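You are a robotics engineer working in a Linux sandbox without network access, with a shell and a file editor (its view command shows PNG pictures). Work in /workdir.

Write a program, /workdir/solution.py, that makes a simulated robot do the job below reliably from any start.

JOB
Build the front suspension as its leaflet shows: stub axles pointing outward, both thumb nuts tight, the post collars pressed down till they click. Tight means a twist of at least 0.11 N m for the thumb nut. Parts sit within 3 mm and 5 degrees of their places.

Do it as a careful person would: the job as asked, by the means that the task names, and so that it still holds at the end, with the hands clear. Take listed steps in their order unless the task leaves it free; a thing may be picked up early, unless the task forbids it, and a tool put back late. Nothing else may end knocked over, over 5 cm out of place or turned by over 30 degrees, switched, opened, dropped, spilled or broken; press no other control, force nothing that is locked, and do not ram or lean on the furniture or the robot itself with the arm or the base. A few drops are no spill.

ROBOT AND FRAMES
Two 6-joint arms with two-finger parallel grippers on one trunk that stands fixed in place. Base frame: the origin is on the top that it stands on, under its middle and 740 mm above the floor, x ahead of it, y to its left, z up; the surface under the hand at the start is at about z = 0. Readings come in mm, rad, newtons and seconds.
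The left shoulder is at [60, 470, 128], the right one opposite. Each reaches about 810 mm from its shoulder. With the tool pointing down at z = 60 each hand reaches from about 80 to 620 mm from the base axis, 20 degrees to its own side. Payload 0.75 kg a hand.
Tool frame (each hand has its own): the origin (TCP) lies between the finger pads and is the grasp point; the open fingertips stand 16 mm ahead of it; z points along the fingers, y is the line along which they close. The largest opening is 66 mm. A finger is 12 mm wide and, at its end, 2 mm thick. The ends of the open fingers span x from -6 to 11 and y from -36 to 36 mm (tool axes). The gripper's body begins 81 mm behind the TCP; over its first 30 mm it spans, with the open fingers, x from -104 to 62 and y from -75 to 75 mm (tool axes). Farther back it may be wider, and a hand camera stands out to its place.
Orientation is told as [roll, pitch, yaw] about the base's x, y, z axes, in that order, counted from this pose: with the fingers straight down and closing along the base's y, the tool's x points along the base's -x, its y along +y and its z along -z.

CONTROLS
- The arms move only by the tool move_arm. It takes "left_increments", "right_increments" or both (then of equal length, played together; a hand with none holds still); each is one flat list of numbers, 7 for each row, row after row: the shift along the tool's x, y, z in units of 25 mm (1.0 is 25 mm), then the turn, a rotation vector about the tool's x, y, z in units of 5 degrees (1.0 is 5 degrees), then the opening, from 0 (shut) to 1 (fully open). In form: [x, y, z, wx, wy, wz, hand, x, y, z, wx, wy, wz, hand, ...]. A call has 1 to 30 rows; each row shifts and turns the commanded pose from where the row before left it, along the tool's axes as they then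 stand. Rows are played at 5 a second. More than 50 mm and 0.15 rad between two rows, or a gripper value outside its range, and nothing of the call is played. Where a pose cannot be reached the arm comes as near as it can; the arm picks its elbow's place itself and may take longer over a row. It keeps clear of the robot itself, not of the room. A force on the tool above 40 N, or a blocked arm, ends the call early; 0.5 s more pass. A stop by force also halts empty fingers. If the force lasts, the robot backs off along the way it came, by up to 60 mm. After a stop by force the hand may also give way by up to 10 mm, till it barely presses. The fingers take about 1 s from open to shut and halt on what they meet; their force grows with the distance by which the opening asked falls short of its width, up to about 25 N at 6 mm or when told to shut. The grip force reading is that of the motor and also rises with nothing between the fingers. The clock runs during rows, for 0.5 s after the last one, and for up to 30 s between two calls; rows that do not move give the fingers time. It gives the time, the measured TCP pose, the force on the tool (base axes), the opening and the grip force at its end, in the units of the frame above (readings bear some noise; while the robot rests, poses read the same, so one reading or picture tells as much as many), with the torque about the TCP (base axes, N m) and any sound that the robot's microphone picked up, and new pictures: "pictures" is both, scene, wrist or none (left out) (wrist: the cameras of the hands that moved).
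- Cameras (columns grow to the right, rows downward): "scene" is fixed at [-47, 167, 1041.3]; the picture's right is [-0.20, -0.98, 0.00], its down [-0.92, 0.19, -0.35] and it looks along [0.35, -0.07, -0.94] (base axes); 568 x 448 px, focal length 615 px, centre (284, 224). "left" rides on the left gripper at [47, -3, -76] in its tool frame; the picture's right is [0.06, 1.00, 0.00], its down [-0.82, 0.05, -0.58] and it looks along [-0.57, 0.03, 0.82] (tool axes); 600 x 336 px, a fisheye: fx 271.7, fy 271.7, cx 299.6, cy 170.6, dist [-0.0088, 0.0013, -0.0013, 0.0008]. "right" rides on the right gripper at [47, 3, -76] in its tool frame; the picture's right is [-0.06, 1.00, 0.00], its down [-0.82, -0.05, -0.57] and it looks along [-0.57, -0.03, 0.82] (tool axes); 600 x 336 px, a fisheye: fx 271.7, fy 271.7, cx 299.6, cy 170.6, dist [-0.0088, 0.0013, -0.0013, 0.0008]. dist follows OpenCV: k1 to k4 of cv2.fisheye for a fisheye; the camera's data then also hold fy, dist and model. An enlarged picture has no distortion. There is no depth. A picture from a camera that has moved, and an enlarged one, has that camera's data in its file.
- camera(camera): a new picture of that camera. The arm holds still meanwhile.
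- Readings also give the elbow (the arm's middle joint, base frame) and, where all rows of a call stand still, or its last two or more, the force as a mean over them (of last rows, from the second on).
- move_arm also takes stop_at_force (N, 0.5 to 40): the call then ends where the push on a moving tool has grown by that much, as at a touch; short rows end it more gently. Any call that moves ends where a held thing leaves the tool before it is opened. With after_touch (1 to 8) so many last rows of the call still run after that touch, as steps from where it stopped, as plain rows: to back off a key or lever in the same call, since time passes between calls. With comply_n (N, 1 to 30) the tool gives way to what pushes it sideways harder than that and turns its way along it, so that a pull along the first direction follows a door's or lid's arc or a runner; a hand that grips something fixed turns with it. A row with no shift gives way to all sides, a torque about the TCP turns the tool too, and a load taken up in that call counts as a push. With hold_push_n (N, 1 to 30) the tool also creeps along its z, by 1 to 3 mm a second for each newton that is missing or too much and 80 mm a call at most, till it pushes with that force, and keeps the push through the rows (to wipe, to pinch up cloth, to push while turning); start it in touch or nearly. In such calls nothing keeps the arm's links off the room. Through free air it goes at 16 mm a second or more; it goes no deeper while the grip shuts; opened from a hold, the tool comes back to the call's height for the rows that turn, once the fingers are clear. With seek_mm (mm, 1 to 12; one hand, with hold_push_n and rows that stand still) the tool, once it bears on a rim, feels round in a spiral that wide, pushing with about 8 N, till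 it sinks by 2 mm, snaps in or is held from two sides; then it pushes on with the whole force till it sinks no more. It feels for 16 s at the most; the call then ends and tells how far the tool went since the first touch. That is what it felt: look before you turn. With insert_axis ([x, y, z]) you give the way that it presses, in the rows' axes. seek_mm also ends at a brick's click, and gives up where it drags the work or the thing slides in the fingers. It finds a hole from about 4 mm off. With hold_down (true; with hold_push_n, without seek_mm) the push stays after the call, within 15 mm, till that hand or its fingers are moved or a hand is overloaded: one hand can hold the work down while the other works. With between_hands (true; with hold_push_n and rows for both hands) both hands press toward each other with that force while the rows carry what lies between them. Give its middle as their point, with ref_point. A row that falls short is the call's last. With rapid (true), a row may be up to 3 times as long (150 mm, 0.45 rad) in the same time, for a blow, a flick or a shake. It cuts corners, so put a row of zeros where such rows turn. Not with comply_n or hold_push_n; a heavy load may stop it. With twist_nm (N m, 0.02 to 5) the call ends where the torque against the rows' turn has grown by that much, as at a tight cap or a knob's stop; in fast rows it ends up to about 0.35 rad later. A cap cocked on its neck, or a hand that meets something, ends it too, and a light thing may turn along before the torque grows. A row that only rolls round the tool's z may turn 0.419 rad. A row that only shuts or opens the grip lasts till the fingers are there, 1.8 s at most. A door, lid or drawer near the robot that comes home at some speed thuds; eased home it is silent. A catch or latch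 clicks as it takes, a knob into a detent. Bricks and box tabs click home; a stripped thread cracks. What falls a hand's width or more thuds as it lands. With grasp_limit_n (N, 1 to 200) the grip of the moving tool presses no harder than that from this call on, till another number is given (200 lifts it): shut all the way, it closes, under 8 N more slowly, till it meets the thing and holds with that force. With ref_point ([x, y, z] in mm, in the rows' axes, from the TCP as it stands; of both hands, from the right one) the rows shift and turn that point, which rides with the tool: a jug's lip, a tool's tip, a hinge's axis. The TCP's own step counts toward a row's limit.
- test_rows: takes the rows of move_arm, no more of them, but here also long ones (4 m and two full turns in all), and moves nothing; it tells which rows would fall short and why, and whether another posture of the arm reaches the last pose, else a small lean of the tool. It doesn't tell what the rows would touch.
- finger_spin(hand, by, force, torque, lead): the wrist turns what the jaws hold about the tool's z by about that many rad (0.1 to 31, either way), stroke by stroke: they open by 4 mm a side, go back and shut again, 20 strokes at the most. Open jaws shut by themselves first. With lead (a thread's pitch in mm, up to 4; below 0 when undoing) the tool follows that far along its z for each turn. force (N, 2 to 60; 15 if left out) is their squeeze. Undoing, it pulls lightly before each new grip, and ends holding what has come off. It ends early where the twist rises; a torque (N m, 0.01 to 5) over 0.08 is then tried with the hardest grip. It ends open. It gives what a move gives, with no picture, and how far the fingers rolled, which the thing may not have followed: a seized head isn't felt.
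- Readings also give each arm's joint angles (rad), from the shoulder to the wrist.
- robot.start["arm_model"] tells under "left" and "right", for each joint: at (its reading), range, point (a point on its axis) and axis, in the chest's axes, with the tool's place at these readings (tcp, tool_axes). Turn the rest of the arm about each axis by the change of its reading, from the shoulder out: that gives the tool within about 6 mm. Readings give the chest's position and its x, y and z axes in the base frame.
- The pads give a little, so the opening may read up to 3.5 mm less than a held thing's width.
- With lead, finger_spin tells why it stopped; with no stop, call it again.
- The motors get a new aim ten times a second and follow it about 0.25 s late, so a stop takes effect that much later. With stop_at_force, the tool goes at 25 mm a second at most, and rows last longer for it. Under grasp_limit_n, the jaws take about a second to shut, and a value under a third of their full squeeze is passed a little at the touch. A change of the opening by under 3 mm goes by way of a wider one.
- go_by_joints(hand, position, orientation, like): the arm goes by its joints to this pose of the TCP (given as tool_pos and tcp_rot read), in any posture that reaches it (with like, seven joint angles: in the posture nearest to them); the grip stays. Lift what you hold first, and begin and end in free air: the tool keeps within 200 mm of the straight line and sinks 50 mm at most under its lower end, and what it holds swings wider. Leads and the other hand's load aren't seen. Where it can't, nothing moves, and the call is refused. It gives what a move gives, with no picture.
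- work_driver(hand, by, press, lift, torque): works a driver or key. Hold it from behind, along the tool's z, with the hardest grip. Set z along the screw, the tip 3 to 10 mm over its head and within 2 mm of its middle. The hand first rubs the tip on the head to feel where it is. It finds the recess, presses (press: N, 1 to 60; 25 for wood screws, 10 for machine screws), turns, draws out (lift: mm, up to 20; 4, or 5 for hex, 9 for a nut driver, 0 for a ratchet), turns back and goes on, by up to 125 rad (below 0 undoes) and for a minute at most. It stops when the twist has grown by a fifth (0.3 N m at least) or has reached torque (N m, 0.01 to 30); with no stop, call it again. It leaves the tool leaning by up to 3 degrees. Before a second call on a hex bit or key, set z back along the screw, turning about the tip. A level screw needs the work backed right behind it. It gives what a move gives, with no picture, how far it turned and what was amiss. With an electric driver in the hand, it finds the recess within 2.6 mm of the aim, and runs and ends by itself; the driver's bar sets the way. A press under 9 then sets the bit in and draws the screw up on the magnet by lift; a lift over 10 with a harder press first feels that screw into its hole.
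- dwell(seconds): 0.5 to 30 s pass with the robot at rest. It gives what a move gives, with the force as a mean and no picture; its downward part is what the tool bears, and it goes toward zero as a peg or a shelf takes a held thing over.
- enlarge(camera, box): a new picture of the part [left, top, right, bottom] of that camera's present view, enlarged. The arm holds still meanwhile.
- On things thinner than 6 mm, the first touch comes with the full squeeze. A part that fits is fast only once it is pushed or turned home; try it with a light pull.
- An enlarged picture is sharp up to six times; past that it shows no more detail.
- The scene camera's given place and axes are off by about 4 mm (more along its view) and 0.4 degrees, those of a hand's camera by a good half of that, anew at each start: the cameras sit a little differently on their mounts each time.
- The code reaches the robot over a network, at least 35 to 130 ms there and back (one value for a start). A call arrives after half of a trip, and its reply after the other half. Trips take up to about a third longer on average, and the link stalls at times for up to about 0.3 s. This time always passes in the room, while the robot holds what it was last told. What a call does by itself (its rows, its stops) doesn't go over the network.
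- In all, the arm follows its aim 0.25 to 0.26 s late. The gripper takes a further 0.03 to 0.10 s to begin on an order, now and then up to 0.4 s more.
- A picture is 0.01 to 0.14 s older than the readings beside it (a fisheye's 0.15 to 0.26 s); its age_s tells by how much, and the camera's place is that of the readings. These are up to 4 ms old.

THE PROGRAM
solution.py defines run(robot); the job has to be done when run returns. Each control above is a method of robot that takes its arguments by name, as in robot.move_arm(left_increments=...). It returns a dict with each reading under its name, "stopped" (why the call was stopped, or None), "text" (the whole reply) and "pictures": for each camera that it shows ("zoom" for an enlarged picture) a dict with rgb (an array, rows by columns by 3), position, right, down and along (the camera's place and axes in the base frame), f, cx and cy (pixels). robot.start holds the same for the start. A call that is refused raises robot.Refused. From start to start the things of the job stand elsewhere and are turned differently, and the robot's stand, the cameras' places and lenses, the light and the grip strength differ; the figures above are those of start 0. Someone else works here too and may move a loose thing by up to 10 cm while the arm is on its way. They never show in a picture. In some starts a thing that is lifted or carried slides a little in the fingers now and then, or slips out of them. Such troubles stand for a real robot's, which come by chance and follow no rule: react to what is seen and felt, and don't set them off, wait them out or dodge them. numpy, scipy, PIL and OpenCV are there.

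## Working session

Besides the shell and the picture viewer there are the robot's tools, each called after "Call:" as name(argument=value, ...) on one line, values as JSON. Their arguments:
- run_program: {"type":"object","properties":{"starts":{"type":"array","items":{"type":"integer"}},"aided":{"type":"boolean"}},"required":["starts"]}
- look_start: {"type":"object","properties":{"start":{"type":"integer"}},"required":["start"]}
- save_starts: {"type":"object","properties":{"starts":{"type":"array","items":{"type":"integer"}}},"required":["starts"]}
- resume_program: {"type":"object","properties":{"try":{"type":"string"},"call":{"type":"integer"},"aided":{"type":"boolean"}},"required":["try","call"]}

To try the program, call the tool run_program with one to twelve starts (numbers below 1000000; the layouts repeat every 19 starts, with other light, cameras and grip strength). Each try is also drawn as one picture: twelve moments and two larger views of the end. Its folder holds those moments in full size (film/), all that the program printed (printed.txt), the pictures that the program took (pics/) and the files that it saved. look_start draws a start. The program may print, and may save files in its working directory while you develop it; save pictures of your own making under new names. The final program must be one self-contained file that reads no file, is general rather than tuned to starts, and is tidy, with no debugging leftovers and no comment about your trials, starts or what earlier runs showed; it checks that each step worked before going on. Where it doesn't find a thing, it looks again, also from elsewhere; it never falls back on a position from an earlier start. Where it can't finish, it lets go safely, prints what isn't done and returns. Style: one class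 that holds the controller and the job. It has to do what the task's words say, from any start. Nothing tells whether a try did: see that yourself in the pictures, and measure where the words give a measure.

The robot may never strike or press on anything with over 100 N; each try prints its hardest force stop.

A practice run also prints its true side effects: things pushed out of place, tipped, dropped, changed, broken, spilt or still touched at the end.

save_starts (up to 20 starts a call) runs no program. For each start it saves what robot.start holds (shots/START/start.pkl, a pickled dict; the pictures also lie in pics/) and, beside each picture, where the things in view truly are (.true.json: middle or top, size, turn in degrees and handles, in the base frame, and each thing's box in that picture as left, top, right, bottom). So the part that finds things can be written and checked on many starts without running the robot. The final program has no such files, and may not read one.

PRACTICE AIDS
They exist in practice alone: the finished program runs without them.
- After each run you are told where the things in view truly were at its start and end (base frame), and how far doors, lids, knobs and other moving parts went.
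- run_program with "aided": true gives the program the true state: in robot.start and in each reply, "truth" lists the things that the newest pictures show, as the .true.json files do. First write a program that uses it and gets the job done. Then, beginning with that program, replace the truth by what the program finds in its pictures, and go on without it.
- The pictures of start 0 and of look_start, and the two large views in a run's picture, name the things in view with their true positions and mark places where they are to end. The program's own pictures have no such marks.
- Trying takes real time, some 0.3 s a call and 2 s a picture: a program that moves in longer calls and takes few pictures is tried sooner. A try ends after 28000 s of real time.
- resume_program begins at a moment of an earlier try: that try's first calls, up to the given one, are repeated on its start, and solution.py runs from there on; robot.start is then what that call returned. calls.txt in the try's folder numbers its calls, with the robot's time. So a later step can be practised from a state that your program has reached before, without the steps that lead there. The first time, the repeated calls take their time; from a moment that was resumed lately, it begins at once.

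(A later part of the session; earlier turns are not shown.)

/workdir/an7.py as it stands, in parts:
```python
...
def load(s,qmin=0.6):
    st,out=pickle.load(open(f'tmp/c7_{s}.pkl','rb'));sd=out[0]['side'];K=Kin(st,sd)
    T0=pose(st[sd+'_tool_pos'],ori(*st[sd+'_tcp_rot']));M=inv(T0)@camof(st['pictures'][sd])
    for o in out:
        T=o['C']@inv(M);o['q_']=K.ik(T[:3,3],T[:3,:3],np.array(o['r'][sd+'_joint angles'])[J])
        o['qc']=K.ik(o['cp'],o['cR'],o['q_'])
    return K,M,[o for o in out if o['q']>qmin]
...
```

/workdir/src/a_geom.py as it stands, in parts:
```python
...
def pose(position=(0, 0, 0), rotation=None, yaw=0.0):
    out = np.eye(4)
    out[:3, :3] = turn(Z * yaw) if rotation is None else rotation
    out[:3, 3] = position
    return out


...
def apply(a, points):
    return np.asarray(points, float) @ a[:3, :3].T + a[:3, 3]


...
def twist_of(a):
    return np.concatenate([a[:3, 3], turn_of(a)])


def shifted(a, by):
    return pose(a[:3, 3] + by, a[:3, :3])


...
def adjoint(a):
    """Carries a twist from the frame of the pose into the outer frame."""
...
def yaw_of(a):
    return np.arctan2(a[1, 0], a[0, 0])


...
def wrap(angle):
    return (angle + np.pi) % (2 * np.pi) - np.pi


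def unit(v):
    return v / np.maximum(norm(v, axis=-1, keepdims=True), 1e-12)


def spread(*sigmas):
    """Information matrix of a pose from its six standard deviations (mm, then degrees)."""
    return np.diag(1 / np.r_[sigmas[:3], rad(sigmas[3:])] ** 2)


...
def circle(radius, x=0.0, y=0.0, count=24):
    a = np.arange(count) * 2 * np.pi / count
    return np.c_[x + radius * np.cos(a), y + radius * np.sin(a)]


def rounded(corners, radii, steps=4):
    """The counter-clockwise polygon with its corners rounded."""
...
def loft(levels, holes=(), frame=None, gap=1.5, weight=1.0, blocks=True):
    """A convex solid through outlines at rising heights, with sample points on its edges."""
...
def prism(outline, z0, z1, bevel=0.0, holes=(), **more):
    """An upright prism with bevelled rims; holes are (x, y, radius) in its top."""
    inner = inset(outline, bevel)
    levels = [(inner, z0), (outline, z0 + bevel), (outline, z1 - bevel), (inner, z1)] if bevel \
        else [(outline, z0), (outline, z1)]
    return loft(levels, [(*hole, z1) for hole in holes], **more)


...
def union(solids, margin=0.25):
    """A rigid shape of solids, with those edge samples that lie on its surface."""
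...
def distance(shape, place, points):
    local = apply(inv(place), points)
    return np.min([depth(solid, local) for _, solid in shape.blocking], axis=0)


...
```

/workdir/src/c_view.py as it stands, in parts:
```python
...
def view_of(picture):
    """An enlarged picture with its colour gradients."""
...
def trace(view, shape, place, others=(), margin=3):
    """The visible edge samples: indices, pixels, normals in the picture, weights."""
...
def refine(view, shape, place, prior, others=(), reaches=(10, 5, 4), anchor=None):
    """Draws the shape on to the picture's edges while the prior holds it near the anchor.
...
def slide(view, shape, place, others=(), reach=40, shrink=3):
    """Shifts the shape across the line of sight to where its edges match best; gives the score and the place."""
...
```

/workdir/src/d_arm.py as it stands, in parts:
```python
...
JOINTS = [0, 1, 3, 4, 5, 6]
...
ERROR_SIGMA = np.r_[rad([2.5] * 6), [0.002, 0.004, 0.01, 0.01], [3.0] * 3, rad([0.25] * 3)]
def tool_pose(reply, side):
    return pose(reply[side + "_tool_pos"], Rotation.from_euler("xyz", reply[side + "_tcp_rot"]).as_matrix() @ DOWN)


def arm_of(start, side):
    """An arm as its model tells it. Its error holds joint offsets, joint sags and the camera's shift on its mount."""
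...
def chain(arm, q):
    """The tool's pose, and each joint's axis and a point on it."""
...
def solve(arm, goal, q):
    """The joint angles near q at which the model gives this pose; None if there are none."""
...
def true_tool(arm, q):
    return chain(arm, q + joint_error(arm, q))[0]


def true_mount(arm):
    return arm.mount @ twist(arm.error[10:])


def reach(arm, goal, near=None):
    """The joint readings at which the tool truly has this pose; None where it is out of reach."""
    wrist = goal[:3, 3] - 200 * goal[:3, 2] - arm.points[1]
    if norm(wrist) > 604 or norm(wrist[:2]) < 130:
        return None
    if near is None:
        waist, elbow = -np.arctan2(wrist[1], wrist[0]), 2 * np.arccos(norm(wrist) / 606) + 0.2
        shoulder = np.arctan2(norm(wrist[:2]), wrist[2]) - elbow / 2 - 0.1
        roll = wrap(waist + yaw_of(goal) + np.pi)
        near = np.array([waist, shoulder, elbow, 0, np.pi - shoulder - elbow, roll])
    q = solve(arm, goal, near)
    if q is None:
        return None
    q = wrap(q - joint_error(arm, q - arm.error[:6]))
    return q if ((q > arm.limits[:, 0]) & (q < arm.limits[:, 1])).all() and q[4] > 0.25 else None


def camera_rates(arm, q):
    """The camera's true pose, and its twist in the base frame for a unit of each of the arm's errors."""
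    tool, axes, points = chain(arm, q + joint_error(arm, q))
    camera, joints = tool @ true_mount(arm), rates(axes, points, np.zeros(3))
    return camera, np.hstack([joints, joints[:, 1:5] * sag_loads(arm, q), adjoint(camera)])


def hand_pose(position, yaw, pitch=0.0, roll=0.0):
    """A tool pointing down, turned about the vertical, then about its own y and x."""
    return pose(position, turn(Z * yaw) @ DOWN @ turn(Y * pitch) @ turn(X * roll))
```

```bash
cd /workdir; python - <<'E'
s=open('src/d_arm.py').read()
s=s.replace("""        waist, elbow = -np.arctan2(wrist[1], wrist[0]), 2 * np.arccos(norm(wrist) / 606) + 0.2
""","""        sense = np.sign(arm.axes[0, 2])
        waist, elbow = sense * np.arctan2(wrist[1], wrist[0]), 2 * np.arccos(norm(wrist) / 606) + 0.2
""").replace("roll = wrap(waist + yaw_of(goal) + np.pi)","roll = wrap(waist - sense * (yaw_of(goal) + np.pi))")
open('src/d_arm.py','w').write(s)
E
cat > src/b_shapes.py <<'E'
# ---------------------------------------------------------------- the hand, the chassis and the parts

OPEN = 66.0
TIP = 16.0


def finger_shape(side):
    def level(z, x0, x1, y0, y1):
        return box(x0, x1, *sorted((side * y0, side * y1))), z
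    return union([loft([level(-44, -22, 26, 5, 25), level(TIP, -3.5, 8.5, 0, 1.5)], gap=3),
                  loft([level(-81, -22, 26, 5, 25), level(-44, -22, 36, 5, 25)], gap=6)], margin=0.7)


FINGERS = {side: finger_shape(side) for side in (1, -1)}
PALM = union([prism(box(-32, 34, -77, 77), -115, -79, gap=25), prism(box(30, 64, -14, 14), -100, -62, gap=25),
              prism(box(-155, 40, -48, 48), -215, -103, gap=25)])


def fingers_at(tool, width):
    return [(shape, tool @ pose(Y * side * width / 2)) for side, shape in FINGERS.items()]


def chassis_shape():
    solids = [prism(box(-69.6, 50, -61.7, 61.7, 3.6), 0, 4.9),
              prism(box(-66, 36, -32, 32), 4.9, 20.5, weight=0),
              prism(rounded([(-38, -39.8), (40, -39.8), (40, 39.8), (-38, 39.8)], [0, 3.7, 3.7, 0]), 20.5, 23),
              prism(rounded([(-79.4, -44.2), (-55.9, -55.7), (-35.7, -39.8), (-35.7, 39.8), (-55.9, 55.7),
                             (-79.4, 44.2)], [4.6, 4.6, 0, 0, 4.6, 4.6]), 20.5, 23)]
    for side in (1, -1):
        solids += [pin(-16, 24 * side, 2.47, 22, 79.2, 0.7, 1.0), pin(16, 24 * side, 2.45, 22, 93.1, 0.7, 1.0),
                   pin(-62, 30 * side, 3.29, 22, 77.9, 0.55, 0.8)]
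        for x in (-62.5, 43.6):
            solids += [prism(circle(3.0, x, 55.1 * side), 5.0, 5.1, blocks=False, weight=0.4),
                       prism(circle(1.1, x, 55.1 * side, 12), 6.2, 6.3, blocks=False, weight=0.6)]
    return union(solids)


CHASSIS = chassis_shape()
TRUNK = union([prism(circle(52, count=12), -10, 25), prism(circle(42, count=12), 0, 140),
               prism(circle(22, count=12), 0, 900)])
LEAFLET = union([loft([(box(125, 340, -220, 245), 0), (box(320, 340, -220, 245), 215)], gap=50)])


E
cat > src/e_ctl.py <<'E'
# ---------------------------------------------------------------- the controller and the job

class SuspensionBuilder:
    """Calibrates both arms on the chassis, finds the parts and fits them in the leaflet's order."""

    def __init__(self, robot):
        self.robot = robot
        self.arms = [arm_of(robot.start, side) for side in ("left", "right")]
        self.reply = robot.start
        self.chassis = None
        self.sightings = []
        self.covariance = np.diag(np.r_[ERROR_SIGMA, ERROR_SIGMA, 100, 100, 1] ** 2)
        self.parts = []

    # ------------------------------------------------------------ moving

    def call(self, control, **arguments):
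        self.reply = getattr(self.robot, control)(**arguments)
        for arm in self.arms:
            angles = np.array(self.reply[arm.side + "_joint angles"])[JOINTS]
            q = solve(arm, tool_pose(self.reply, arm.side), angles)
            arm.q = q if q is not None and np.abs(q - angles).max() < 0.05 else angles
            arm.width = self.reply[arm.side + "_grip_width"]
        return self.reply

    def play(self, arm, commands, **options):
        """Plays one row for each set of joint angles; tells whether all of them were played as given."""
        for first in range(0, len(commands), 30):
            rows = []
            for arm.command in commands[first:first + 30]:
                aim = chain(arm, arm.command)[0]
                step = twist_of(inv(arm.aim) @ aim)
                rows += [*step[:3] / 25, *step[3:] / rad(5), arm.opening]
                arm.aim = aim
            reply = self.call("move_arm", **{arm.side + "_increments": [float(v) for v in rows]}, **options)
            if reply["stopped"] or "out of reach" in reply["text"]:
                self.assume_rest(arm)
                return False
        return True

    def assume_rest(self, arm):
        """After a control has moved the arm by itself, its command is taken to be where the arm rests."""
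        arm.command = arm.q - arm.band.mean(0)
        arm.aim = chain(arm, arm.command)[0]

    def glide(self, arm, waypoints, speed=40.0, rest=0, **options):
        """Leads the joints through the waypoints, each command ahead by its joint's friction."""
        way = np.array([arm.q, *waypoints])
        steps = [twist_of(inv(chain(arm, a)[0]) @ chain(arm, b)[0]) for a, b in zip(way, way[1:])]
        lengths = [max(norm(step[:3]) / speed, norm(step[3:]) / 0.125, np.abs(b - a).max() / 0.125, 1e-3)
                   for step, a, b in zip(steps, way, way[1:])]
        marks = np.r_[0, np.cumsum(lengths)]
        count = int(np.ceil(marks[-1] + 1))
        pace = np.r_[0.5, np.ones(count - 2), 0.5]
        path = np.array([np.interp(np.cumsum(pace) / pace.sum() * marks[-1], marks, column) for column in way.T]).T
        commands, lag, before = [], arm.q - arm.command, arm.q
        for q in path:
            lag = np.clip(lag - 4 * (q - before), *arm.band)
            commands.append(q - lag)
            before = q
        return self.play(arm, self.split(arm, commands) + commands[-1:] * rest, **options)

    def split(self, arm, commands):
        """The commands, with more between those that lie too far apart for one row."""
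        out, before = [], arm.command
        for command in commands:
            step = twist_of(inv(chain(arm, before)[0]) @ chain(arm, command)[0])
            count = int(max(norm(step[:3]) / 48, norm(step[3:]) / 0.145)) + 1
            out += list(np.linspace(before, command, count + 1)[1:])
            before = command
        return out

    def set_opening(self, arm, width, **options):
        arm.opening = float(np.clip(width / OPEN, 0, 1))
        self.play(arm, [arm.command], **options)

    # ------------------------------------------------------------ keeping clear

    def furniture(self):
        things = [(TRUNK, np.eye(4))]
        if self.chassis is not None:
            things += [(LEAFLET, self.chassis), (LEAFLET, pose((self.chassis[0, 3], -645, 0)))]
        return things

    def clutter(self, skip=None):
        """Points on the chassis and on the parts that lie about."""
        clouds = [apply(part.place, part.kind.shape.cloud) for part in self.parts
                  if part is not skip and part.place is not None and all(part is not arm.held for arm in self.arms)]
        if self.chassis is not None:
            clouds.append(apply(self.chassis, CHASSIS.cloud))
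        return np.concatenate(clouds + [np.zeros((1, 3))])

    def room(self, tool, width, clutter, load=()):
        """The least distance of the hand and its load from the clutter, the furniture and the walls."""
        shapes = [(PALM, tool), *fingers_at(tool, width), *load]
        least = 50.0
        for shape, place in shapes:
            near = clutter[norm(clutter - apply(place, shape.middle), axis=1) < shape.radius + 20]
            if len(near):
                least = min(least, distance(shape, place, near).min())
        palm = apply(tool, PALM.point)
        least = min(least, 570 - palm[:, 1].max(), palm[:, 2].min() - 5)
        hand = np.concatenate([palm] + [apply(place, shape.corners) for shape, place in shapes[1:3]])
        for shape, place in self.furniture():
            least = min(least, distance(shape, place, hand if shape is TRUNK else hand[hand[:, 2] > 60]).min())
        return least

    def load_of(self, arm, tool):
        return [(arm.held.kind.shape, tool @ arm.grip)] if arm.held else []

    def raised(self, arm, q, height):
        """Waypoints from q straight up, or up and inward, till hand and load are above this height."""
        tool = true_tool(arm, q)
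        lowest = min(apply(place, shape.corners)[:, 2].min()
                     for shape, place in fingers_at(tool, arm.width) + self.load_of(arm, tool))
        inward = unit((arm.points[1] - tool[:3, 3]) * [1, 1, 0])
        way, pull = [], 0
        rise = max(0.0, height - lowest)
        for up in np.linspace(0, rise, int(np.ceil(rise / 25)) + 1)[1:]:
            while (found := reach(arm, shifted(tool, Z * up + inward * pull), q)) is None and pull < 150:
                pull += 4
            if found is not None:
                way.append(q := found)
        return way

    def travel(self, arm, goal, rest=0, width=None):
        """Goes to the joint angles by the lowest way that is clear."""
        clutter = self.clutter()
        arm.opening = arm.opening if width is None else width / OPEN
        width = max(arm.width, arm.opening * OPEN)

        def room_at(q):
            tool = true_tool(arm, q)
            return min(self.room(tool, width, clutter, self.load_of(arm, tool)), tool[2, 3] - 8)

        best = None
        for height in (-100, 30, 65, 115, 170, 230):
            up, down = self.raised(arm, arm.q, height), self.raised(arm, goal, height)
            a, b = ([arm.q] + up)[-1], ([goal] + down)[-1]
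            ends = min(room_at(arm.q) + 3 * len(up), room_at(goal) + 3 * len(down))
            count = int(np.abs(b - a) @ [20, 20, 20, 8, 8, 5]) + 2
            least = min(room_at(q) for q in np.linspace(a, b, count + 1))
            if best is None or least > best[0]:
                best = least, up + down[::-1] + [goal]
            if least >= min(14, ends - 0.5):
                break
        return self.glide(arm, best[1], rest=rest)

    def park(self, arm):
        side = np.sign(arm.points[1, 1])
        self.travel(arm, reach(arm, hand_pose((270, 370 * side, 230), side * 0.9)))

    # ------------------------------------------------------------ seeing

    def look(self, arm, points=None, frame=None):
        """An enlarged picture of the points, or of a square of the camera's view, with the arm at rest."""
        focal, centre, size = arm.lens
        if frame is None:
            local = apply(inv(true_tool(arm, arm.q) @ true_mount(arm)), points)
            off = np.arctan2(norm(local[:, :2], axis=1), local[:, 2])
            pixels = centre + focal * unit(local[:, :2]) * off[:, None]
            side = np.clip(np.ptp(pixels, axis=0).max() + 12, 70, 300)
            corner = np.clip((pixels.min(0) + pixels.max(0) - side) / 2, 0, np.array(size) - side)
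            frame = (*corner, *corner + side)
        picture = self.robot.enlarge(camera=arm.side, box=[int(v) for v in frame])["pictures"]["zoom"]
        view = view_of(picture)
        view.arm, view.q = arm, arm.q.copy()
        view.fingers = fingers_at(inv(true_mount(arm)), arm.width)
        return view

    @staticmethod
    def camera_of(view):
        return true_tool(view.arm, view.q) @ true_mount(view.arm)

    def viewpoint(self, arm, target, span, yaw, pitch=0.0, roll=0.0, above=13.0):
        """Joint angles that show the target from this far, so many degrees above the picture's middle."""
        tool = hand_pose((0, 0, 0), yaw, pitch, roll)
        sight = apply(true_mount(arm), span * np.array([0, -np.sin(rad(above)), np.cos(rad(above))]))
        return reach(arm, shifted(tool, target - apply(tool, sight)))

    def heading(self, arm, target):
        return np.arctan2(*(target - arm.points[1])[1::-1])

    # ------------------------------------------------------------ calibrating

    def sighting_rates(self, arm, q):
        """Where the camera should see the chassis, and how that changes with the unknowns."""
        camera, slope = camera_rates(arm, q)
        out = np.zeros((6, 35))
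        first = 16 * (arm is self.arms[1])
        out[:, first:first + 16] = -adjoint(inv(self.chassis)) @ slope
        out[[0, 1, 5], [32, 33, 34]] = 1
        return inv(camera) @ self.chassis, out

    def add_sighting(self, view, fit):
        """Adjusts the arms' errors and the chassis's place to all the sightings of the chassis so far."""
        tool = adjoint(inv(fit.place) @ inv(true_mount(view.arm)))
        noise = np.linalg.inv(fit.information) + tool @ np.linalg.inv(spread(.2, .2, .2, .07, .07, .07)) @ tool.T
        self.sightings.append((view.arm, view.q, fit.place, np.linalg.inv(noise)))
        prior = 1 / np.r_[ERROR_SIGMA, ERROR_SIGMA, 100, 100, 1] ** 2
        for attempt in range(4):
            information = np.diag(prior)
            pull = -prior * np.r_[self.arms[0].error, self.arms[1].error, 0, 0, 0]
            for arm, q, place, weight in self.sightings:
                expected, slope = self.sighting_rates(arm, q)
                miss = twist_of(inv(expected) @ place)
                trust = weight / (1 + miss @ weight @ miss / 30) if attempt > 1 else weight
                information += slope.T @ trust @ slope
                pull += slope.T @ trust @ miss
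            self.covariance = np.linalg.inv(information)
            step = self.covariance @ pull
            self.arms[0].error += step[:16]
            self.arms[1].error += step[16:32]
            self.chassis = self.chassis @ pose((*step[32:34], 0), yaw=step[34])

    def sight_chassis(self, view):
        """Finds the chassis near where it is expected and learns from it; tells whether it was found."""
        place, slope = self.sighting_rates(view.arm, view.q)
        doubt = slope @ self.covariance @ slope.T + np.linalg.inv(spread(.7, .7, .7, .25, .25, .25))
        blur = np.sqrt(np.trace(doubt[:2, :2])) * view.f / place[2, 3]
        start = slide(view, CHASSIS, place, view.fingers, int(min(3 * blur, 140)))[1] if blur > 8 else place
        fit = refine(view, CHASSIS, start, np.linalg.inv(doubt), view.fingers,
                     (30, 20, 14, 10, 7, 5, 4) if blur > 8 else (12, 7, 5, 4), anchor=place)
        fit = refine(view, CHASSIS, fit.place, spread(9, 9, 9, 5, 5, 5), view.fingers, (5, 4))
        if fit.quality > 0.55 and fit.count > 150:
            self.add_sighting(view, fit)
        return fit.quality > 0.55 and fit.count > 150

    def find_chassis(self):
        """Searches the table for the chassis at any turn, from one place after another."""
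        for arm, spot in ((0, (330, 60)), (1, (330, -60)), (0, (220, 220)), (1, (220, -220)), (0, (450, 220))):
            arm, target = self.arms[arm], np.array([*spot, 0.0])
            self.park(self.arms[arm is self.arms[0]])
            self.travel(arm, self.viewpoint(arm, target, 400, self.heading(arm, target), above=17), rest=3)
            view = self.look(arm, frame=(185, 0, 415, 230))
            back = inv(self.camera_of(view))
            found = sorted((slide(view, CHASSIS, back @ pose(target, yaw=yaw), (), 200, 5)
                            for yaw in rad(np.arange(0, 360, 7.5))), key=lambda item: -item[0])
            fits = []
            for _, place in found[:4]:
                eye, spot = inv(back)[:3, 3], (inv(back) @ place)[:3, 3]
                place = back @ shifted(inv(back) @ place, (eye - spot) * spot[2] / (spot[2] - eye[2]))
                fits.append(refine(view, CHASSIS, place, spread(20, 20, 10, 3, 3, 6), view.fingers,
                                   (20, 14, 10, 7, 5, 4)))
            fit = max(fits, key=lambda fit: fit.quality)
            if fit.quality > 0.5 and fit.count > 200:
                place = inv(back) @ fit.place
                self.chassis = pose(place[:3, 3] * [1, 1, 0], yaw=yaw_of(place))
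                self.add_sighting(view, fit)
                return
        raise RuntimeError("the chassis was not found")

    def calibrate(self, arm):
        """Looks at the chassis from those poses that tell most about the arm's errors."""
        self.park(self.arms[arm is self.arms[0]])
        target, clutter = apply(self.chassis, (-12, 0, 30)), self.clutter()
        choices = []
        for yaw, pitch, roll, span in product(rad([-135, -90, -45, 0, 45, 90, 135]), rad([-22, 0, 22]),
                                              rad([-22, 0, 22]), (210, 300)):
            q = self.viewpoint(arm, target, span, self.heading(arm, target) + yaw, pitch, roll)
            if q is not None and (tool := true_tool(arm, q))[2, 3] > 135 and self.room(tool, OPEN, clutter) > 25:
                slope = self.sighting_rates(arm, q)[1]
                blur = span / 200
                choices.append((q, slope.T @ spread(.3 * blur, .3 * blur, .4 * blur, .1, .1, .1) @ slope))
        found = 0
        while found < 6:
            if not choices:
                raise RuntimeError(f"the {arm.side} camera does not see the chassis clearly")
            gains = [np.linalg.slogdet(np.eye(35) + self.covariance @ information)[1] - 0.7 * np.abs(q - arm.q).max()
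                     for q, information in choices]
            self.travel(arm, choices.pop(int(np.argmax(gains)))[0], rest=3)
            found += self.sight_chassis(self.look(arm, apply(self.chassis, 1.15 * CHASSIS.corners)))

E
cat > dev/hooks.py <<'E'

import pickle, time, os, glob
np.set_printoptions(precision=2, suppress=True, linewidth=200)
LOG = open('log.txt', 'w')
T0 = time.time()
def say(*a):
    print('%5.0f %5.0f' % (B.reply['time_s'], time.process_time()), *a, file=LOG, flush=True)
class Dev(SuspensionBuilder):
    views = []
    def look(self, arm, points=None, frame=None):
        v = super().look(arm, points, frame)
        v.n = len(self.views)
        self.views.append(dict(side=arm.side, q=v.q, f=v.f, centre=v.centre, width=arm.width, tag=self.tag, error=arm.error.copy(),
                               held=arm.held and arm.held.kind.name, grip=arm.grip, chassis=self.chassis,
                               parts=[(p.kind.name, p.place) for p in self.parts]))
        return v
    tag = ''
    def call(self, control, **a):
        r = super().call(control, **a)
        if r['stopped'] or 'out of reach' in r['text']: say('STOP', control, r['stopped'], [l for l in r['text'].split('\n') if 'reach' in l])
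        return r
    def dump(self):
        pickle.dump(dict(views=self.views, arms=[{k: v for k, v in a.__dict__.items() if k != 'held'} for a in self.arms], chassis=self.chassis,
                         sight=[(a.side, q, p, w) for a, q, p, w in self.sightings]), open('dump.pkl', 'wb'))
    def report(self):
        for arm in self.arms:
            say(arm.side, 'off', np.degrees(arm.error[:6]), 'sag', arm.error[6:10] * 1e3, 'cam', arm.error[10:13], np.degrees(arm.error[13:]))
        say('chassis', self.chassis[:2, 3], np.degrees(yaw_of(self.chassis)))
        E = np.array([twist_of(inv(self.sighting_rates(a, q)[0]) @ p) for a, q, p, w in self.sightings])
        say('resid', np.sqrt((E ** 2).mean(0)) * [1, 1, 1, 57, 57, 57], 'max', abs(E[:, :3]).max())
def main(robot, body):
    global B
    B = Dev(robot)
    try:
        body(B)
    finally:
        B.dump(); print('wall %.0f cpu %.0f' % (time.time() - T0, time.process_time()))
E
cat > dev/x_survey.py <<'E'
def body(b):
    b.find_chassis(); say('found', b.chassis[:2, 3])
    for arm in b.arms[::-1][::-1]:
        b.calibrate(arm); say('cal', arm.side, len(b.views)); b.report()
    for arm in b.arms[::-1]:
        s = np.sign(arm.points[1, 1]); b.park(b.arms[arm is b.arms[0]]); b.tag = 'survey'
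        for x, y in ((150, 90), (420, 90), (450, 330), (170, 300)):
            t = np.array([x, y * s, 0.]); q = None
            for pitch in (22, 15, 8, 0, -8):
                q = b.viewpoint(arm, t, 380, b.heading(arm, t), rad(pitch), above=12)
                if q is not None and b.room(true_tool(arm, q), OPEN, b.clutter()) > 25: break
            say(arm.side, x, y, pitch, None if q is None else true_tool(arm, q)[:3, 3])
            if q is not None:
                b.travel(arm, q, rest=3); b.look(arm, frame=(180, 0, 420, 240))
def run(robot): main(robot, body)
E
cat > mk.sh <<'E'
#!/bin/bash
cd /workdir; cat src/*.py dev/hooks.py dev/$1.py > solution.py; python -m py_compile solution.py && rm -rf __pycache__
E
chmod +x mk.sh; ./mk.sh x_survey; python - <<'E'
import os;os.chdir('/workdir/tmp')
exec(open('/workdir/solution.py').read())
a=arm_of(pickle.load(open('/workdir/shots/0/start.pkl','rb')),'left')
for p in (-20,20): print(p,hand_pose((0,0,0),0,rad(p))[:3,2], (hand_pose((0,0,0),0,rad(p))@a.mount)[:3,2])
E
```

```text
-20 [ 0.34  0.   -0.94] [ 0.82  0.04 -0.57]
20 [-0.34  0.   -0.94] [ 0.26  0.04 -0.97]
```

Call:
run_program(starts=[0,11,14])

```text
start 0: the program ran to its end; ended at 118 s after 49 calls; force stops 0; side effects: none; picture: runs/011_start0/film.png
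truly, at the start (base frame, mm): riser block middle [455.0, -25.0, 4.0], turned -156.0 degrees; lower wishbone middle [97.0, 193.0, 23.0], turned -140.0 degrees; left steering block middle [449.0, 202.0, 9.0], turned -7.0 degrees; kingpin spring middle [272.0, 158.0, 6.0], turned 146.0 degrees; upper wishbone middle [241.0, 309.0, 4.0], turned 114.0 degrees; riser block middle [167.0, 46.0, 4.0], turned 73.0 degrees; lower wishbone middle [147.0, -146.0, 23.0], turned 80.0 degrees; right steering block middle [376.0, 252.0, 9.0], turned -177.0 degrees; kingpin spring middle [225.0, -118.0, 6.0], turned 126.0 degrees; upper wishbone middle [301.0, -81.0, 4.0], turned -94.0 degrees; cross brace middle [382.0, -6.0, 4.0], turned 152.0 degrees; foam bumper middle [364.0, 453.0, 11.0], turned -143.0 degrees; bumper plate middle [447.0, -138.0, 4.0], turned 63.0 degrees; thumb nut middle [311.0, 254.0, 6.0], turned 179.0 degrees; post collar middle [233.0, 127.0, 5.0], turned 0.0 degrees; thumb nut middle [213.0, -5.0, 6.0], turned -18.0 degrees
truly, at the end (base frame, mm): riser block middle [455.0, -25.0, 4.0], turned -156.0 degrees; lower wishbone middle [97.0, 193.0, 23.0], turned -140.0 degrees; left steering block middle [449.0, 202.0, 9.0], turned -7.0 degrees; kingpin spring middle [272.0, 158.0, 6.0], turned 146.0 degrees; upper wishbone middle [241.0, 309.0, 4.0], turned 114.0 degrees; riser block middle [167.0, 46.0, 4.0], turned 73.0 degrees; lower wishbone middle [147.0, -146.0, 23.0], turned 80.0 degrees; right steering block middle [376.0, 252.0, 9.0], turned -177.0 degrees; kingpin spring middle [225.0, -118.0, 6.0], turned 126.0 degrees; upper wishbone middle [301.0, -81.0, 4.0], turned -94.0 degrees; cross brace middle [382.0, -6.0, 4.0], turned 152.0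 degrees; foam bumper middle [364.0, 453.0, 11.0], turned -143.0 degrees; bumper plate middle [447.0, -138.0, 4.0], turned 63.0 degrees; thumb nut middle [311.0, 254.0, 6.0], turned 179.0 degrees; post collar middle [233.0, 127.0, 5.0], turned 0.0 degrees; thumb nut middle [213.0, -5.0, 6.0], turned -18.0 degrees
wall 143 cpu 17

start 11: the program ran to its end; ended at 107 s after 48 calls; force stops 0; side effects: none; picture: runs/011_start11/film.png
truly, at the start (base frame, mm): riser block middle [208.0, 87.0, 4.0], turned 154.0 degrees; lower wishbone middle [378.0, 284.0, 23.0], turned -131.0 degrees; left steering block middle [220.0, 385.0, 9.0], turned 85.0 degrees; kingpin spring middle [414.0, 155.0, 6.0], turned -27.0 degrees; upper wishbone middle [288.0, 363.0, 4.0], turned 90.0 degrees; riser block middle [285.0, 28.0, 4.0], turned 121.0 degrees; lower wishbone middle [195.0, -202.0, 23.0], turned 6.0 degrees; right steering block middle [194.0, -117.0, 9.0], turned -132.0 degrees; kingpin spring middle [391.0, -146.0, 6.0], turned 56.0 degrees; upper wishbone middle [321.0, -105.0, 4.0], turned -75.0 degrees; cross brace middle [108.0, 27.0, 4.0], turned -152.0 degrees; foam bumper middle [447.0, 422.0, 11.0], turned 12.0 degrees; bumper plate middle [380.0, 84.0, 4.0], turned 93.0 degrees; thumb nut middle [75.0, 172.0, 6.0], turned -160.0 degrees; post collar middle [240.0, 274.0, 5.0], turned 175.0 degrees; thumb nut middle [156.0, 86.0, 6.0], turned 149.0 degrees
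truly, at the end (base frame, mm): riser block middle [208.0, 87.0, 4.0], turned 154.0 degrees; lower wishbone middle [378.0, 284.0, 23.0], turned -131.0 degrees; left steering block middle [220.0, 385.0, 9.0], turned 85.0 degrees; kingpin spring middle [414.0, 155.0, 6.0], turned -27.0 degrees; upper wishbone middle [288.0, 363.0, 4.0], turned 90.0 degrees; riser block middle [285.0, 28.0, 4.0], turned 121.0 degrees; lower wishbone middle [195.0, -202.0, 23.0], turned 6.0 degrees; right steering block middle [194.0, -117.0, 9.0], turned -132.0 degrees; kingpin spring middle [391.0, -146.0, 6.0], turned 56.0 degrees; upper wishbone middle [321.0, -105.0, 4.0], turned -75.0 degrees; cross brace middle [108.0, 27.0, 4.0], turned -152.0 degrees; foam bumper middle [447.0, 422.0, 11.0], turned 12.0 degrees; bumper plate middle [380.0, 84.0, 4.0], turned 93.0 degrees; thumb nut middle [75.0, 172.0, 6.0], turned -160.0 degrees; post collar middle [240.0, 274.0, 5.0], turned 175.0 degrees; thumb nut middle [156.0, 86.0, 6.0], turned 149.0 degrees
wall 135 cpu 16

start 14: the program ran to its end; ended at 114 s after 49 calls; force stops 0; side effects: none; picture: runs/011_start14/film.png
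truly, at the start (base frame, mm): riser block middle [309.0, 135.0, 4.0], turned -15.0 degrees; lower wishbone middle [276.0, 348.0, 23.0], turned 47.0 degrees; left steering block middle [463.0, 186.0, 9.0], turned 27.0 degrees; kingpin spring middle [477.0, -17.0, 6.0], turned -178.0 degrees; upper wishbone middle [377.0, 346.0, 4.0], turned 108.0 degrees; riser block middle [285.0, 252.0, 4.0], turned 112.0 degrees; lower wishbone middle [165.0, -204.0, 23.0], turned 124.0 degrees; right steering block middle [391.0, -262.0, 9.0], turned 121.0 degrees; kingpin spring middle [298.0, 45.0, 6.0], turned 166.0 degrees; upper wishbone middle [462.0, -117.0, 4.0], turned -94.0 degrees; cross brace middle [114.0, 3.0, 4.0], turned -2.0 degrees; foam bumper middle [581.0, 367.0, 11.0], turned -21.0 degrees; bumper plate middle [352.0, -78.0, 4.0], turned 166.0 degrees; thumb nut middle [336.0, 239.0, 6.0], turned -64.0 degrees; post collar middle [275.0, -3.0, 5.0], turned -80.0 degrees; thumb nut middle [262.0, -78.0, 6.0], turned -62.0 degrees
truly, at the end (base frame, mm): riser block middle [309.0, 135.0, 4.0], turned -15.0 degrees; lower wishbone middle [276.0, 348.0, 23.0], turned 47.0 degrees; left steering block middle [463.0, 186.0, 9.0], turned 27.0 degrees; kingpin spring middle [477.0, -17.0, 6.0], turned -178.0 degrees; upper wishbone middle [377.0, 346.0, 4.0], turned 108.0 degrees; riser block middle [285.0, 252.0, 4.0], turned 112.0 degrees; lower wishbone middle [165.0, -204.0, 23.0], turned 124.0 degrees; right steering block middle [391.0, -262.0, 9.0], turned 121.0 degrees; kingpin spring middle [298.0, 45.0, 6.0], turned 166.0 degrees; upper wishbone middle [462.0, -117.0, 4.0], turned -94.0 degrees; cross brace middle [114.0, 3.0, 4.0], turned -2.0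 degrees; foam bumper middle [581.0, 367.0, 11.0], turned -21.0 degrees; bumper plate middle [352.0, -78.0, 4.0], turned 166.0 degrees; thumb nut middle [336.0, 239.0, 6.0], turned -64.0 degrees; post collar middle [275.0, -3.0, 5.0], turned -80.0 degrees; thumb nut middle [262.0, -78.0, 6.0], turned -62.0 degrees
wall 130 cpu 15
```

```bash
cd /workdir; tail -n 30 runs/011_start*/log.txt | cut -c1-220
```

```text
==> runs/011_start0/log.txt <==
    6     4 found [365.23 104.16]
   39     9 cal left 7
   39     9 left off [ 0.    0.13  0.29  1.05  0.61 -0.99] sag [-0.31 -1.54 -2.88  0.42] cam [ 2.52 -1.54 -1.79] [-0.04 -0.05 -0.04]
   39     9 right off [0. 0. 0. 0. 0. 0.] sag [0. 0. 0. 0.] cam [0. 0. 0.] [0. 0. 0.]
   39     9 chassis [363.08 106.84] -0.3083641358549774
   39     9 resid [0.3  0.19 0.41 0.07 0.13 0.05] max 0.9288683311602313
   85    15 cal right 13
   85    15 left off [-1.43 -0.29  1.11  1.01  0.56 -1.29] sag [-0.   -3.94  2.6   1.58] cam [ 2.54 -1.92 -1.33] [-0.02 -0.02 -0.02]
   85    15 right off [-0.87 -1.14  0.02  4.4  -2.69  0.92] sag [ 0.72  1.94  5.23 -4.04] cam [-1.57  2.8  -1.77] [-0.02  0.07  0.07]
   85    15 chassis [371.45 115.49] 0.781521527808316
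   85    15 resid [0.38 0.42 0.41 0.19 0.14 0.09] max 0.9372042179959976
   87    15 right 150 90 15 [ 136.13 -116.    288.22]
   91    15 right 420 90 0 [ 344.31 -158.96  271.03]
   94    15 right 450 330 8 [ 387.78 -344.34  282.6 ]
   97    15 right 170 300 22 [ 167.42 -290.18  289.54]
  104    16 left 150 90 15 [135.63 112.42 289.42]
  109    16 left 420 90 0 [345.4  155.94 273.06]
  112    16 left 450 330 15 [423.37 330.19 289.42]
  115    16 left 170 300 22 [168.2  286.54 290.32]

==> runs/011_start11/log.txt <==
    6     4 found [310.83 163.15]
   38     9 cal left 7
   38     9 left off [ 0.    0.   -0.02 -1.    2.18 -3.52] sag [-0.   -0.14  1.5   1.72] cam [-0.28 -1.53  2.79] [-0.27  0.17  0.16]
   38     9 right off [0. 0. 0. 0. 0. 0.] sag [0. 0. 0. 0.] cam [0. 0. 0.] [0. 0. 0.]
   38     9 chassis [311.75 162.38] 0.18555402959631898
   38     9 resid [0.33 0.28 0.13 0.1  0.09 0.05] max 0.6702170825721794
   74    14 cal right 13
   74    14 left off [-0.43 -0.21  0.18 -1.01  2.16 -3.63] sag [ 0.27 -0.43  3.66  1.8 ] cam [-0.28 -1.58  2.86] [-0.27  0.18  0.17]
   74    14 right off [-1.04 -0.37 -0.    3.7   0.84  0.48] sag [ 0.46 -0.62 -1.61  9.67] cam [ 0.27  2.91 -0.41] [ 0.06 -0.1  -0.07]
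   74    14 chassis [313.67 164.82] 0.48962776498184146
   74    14 resid [0.32 0.25 0.09 0.09 0.09 0.06] max 0.8175295818319057
   75    14 right 150 90 15 [ 136.89 -117.24  289.29]
   80    14 right 420 90 0 [ 344.18 -160.61  271.79]
   83    14 right 450 330 15 [ 420.02 -333.88  289.29]
   85    15 right 170 300 22 [ 167.79 -291.49  290.73]
   93    15 left 150 90 15 [135.99 116.16 293.2 ]
   98    15 left 420 90 0 [343.23 159.98 275.78]
  101    16 left 450 330 15 [420.43 332.54 293.2 ]
  104    16 left 170 300 22 [167.56 289.78 294.51]

==> runs/011_start14/log.txt <==
    6     4 found [434.51  68.89]
   40     8 cal left 7
   40     8 left off [-0.    0.11  0.3  -2.94 -2.17 -1.23] sag [ 0.03 -1.69  0.63  4.19] cam [ 2.55 -1.13 -2.69] [0.04 0.24 0.17]
   40     8 right off [0. 0. 0. 0. 0. 0.] sag [0. 0. 0. 0.] cam [0. 0. 0.] [0. 0. 0.]
   40     8 chassis [430.59  67.49] 0.6420990311468737
   40     8 resid [0.43 0.32 0.29 0.11 0.14 0.06] max 0.8116868971407882
   80    13 cal right 13
   80    13 left off [ 1.48  0.59 -0.42 -2.96 -2.07 -0.96] sag [-0.34 -0.35 -3.02  6.26] cam [ 2.25 -0.97 -3.01] [0.03 0.23 0.16]
   80    13 right off [-0.38  1.12 -0.39 -1.19  1.36 -1.18] sag [-0.94 -1.1  -6.28 -1.47] cam [ 0.97 -1.4  -2.36] [ 0.01 -0.06 -0.06]
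   80    13 chassis [421.09  57.1 ] -0.5431626794877134
   80    13 resid [0.48 0.42 0.3  0.16 0.15 0.12] max 1.1130488132809688
   82    13 right 150 90 15 [ 138.36 -113.44  289.41]
   87    14 right 420 90 0 [ 347.23 -158.16  272.96]
   90    14 right 450 330 15 [ 424.   -333.03  289.42]
   92    14 right 170 300 22 [ 170.45 -288.42  290.36]
  100    15 left 150 90 15 [135.08 112.27 287.66]
  105    15 left 420 90 0 [345.31 155.21 271.36]
  108    15 left 450 330 8 [390.38 341.45 282.46]
  111    15 left 170 300 22 [167.64 286.4  288.58]
```

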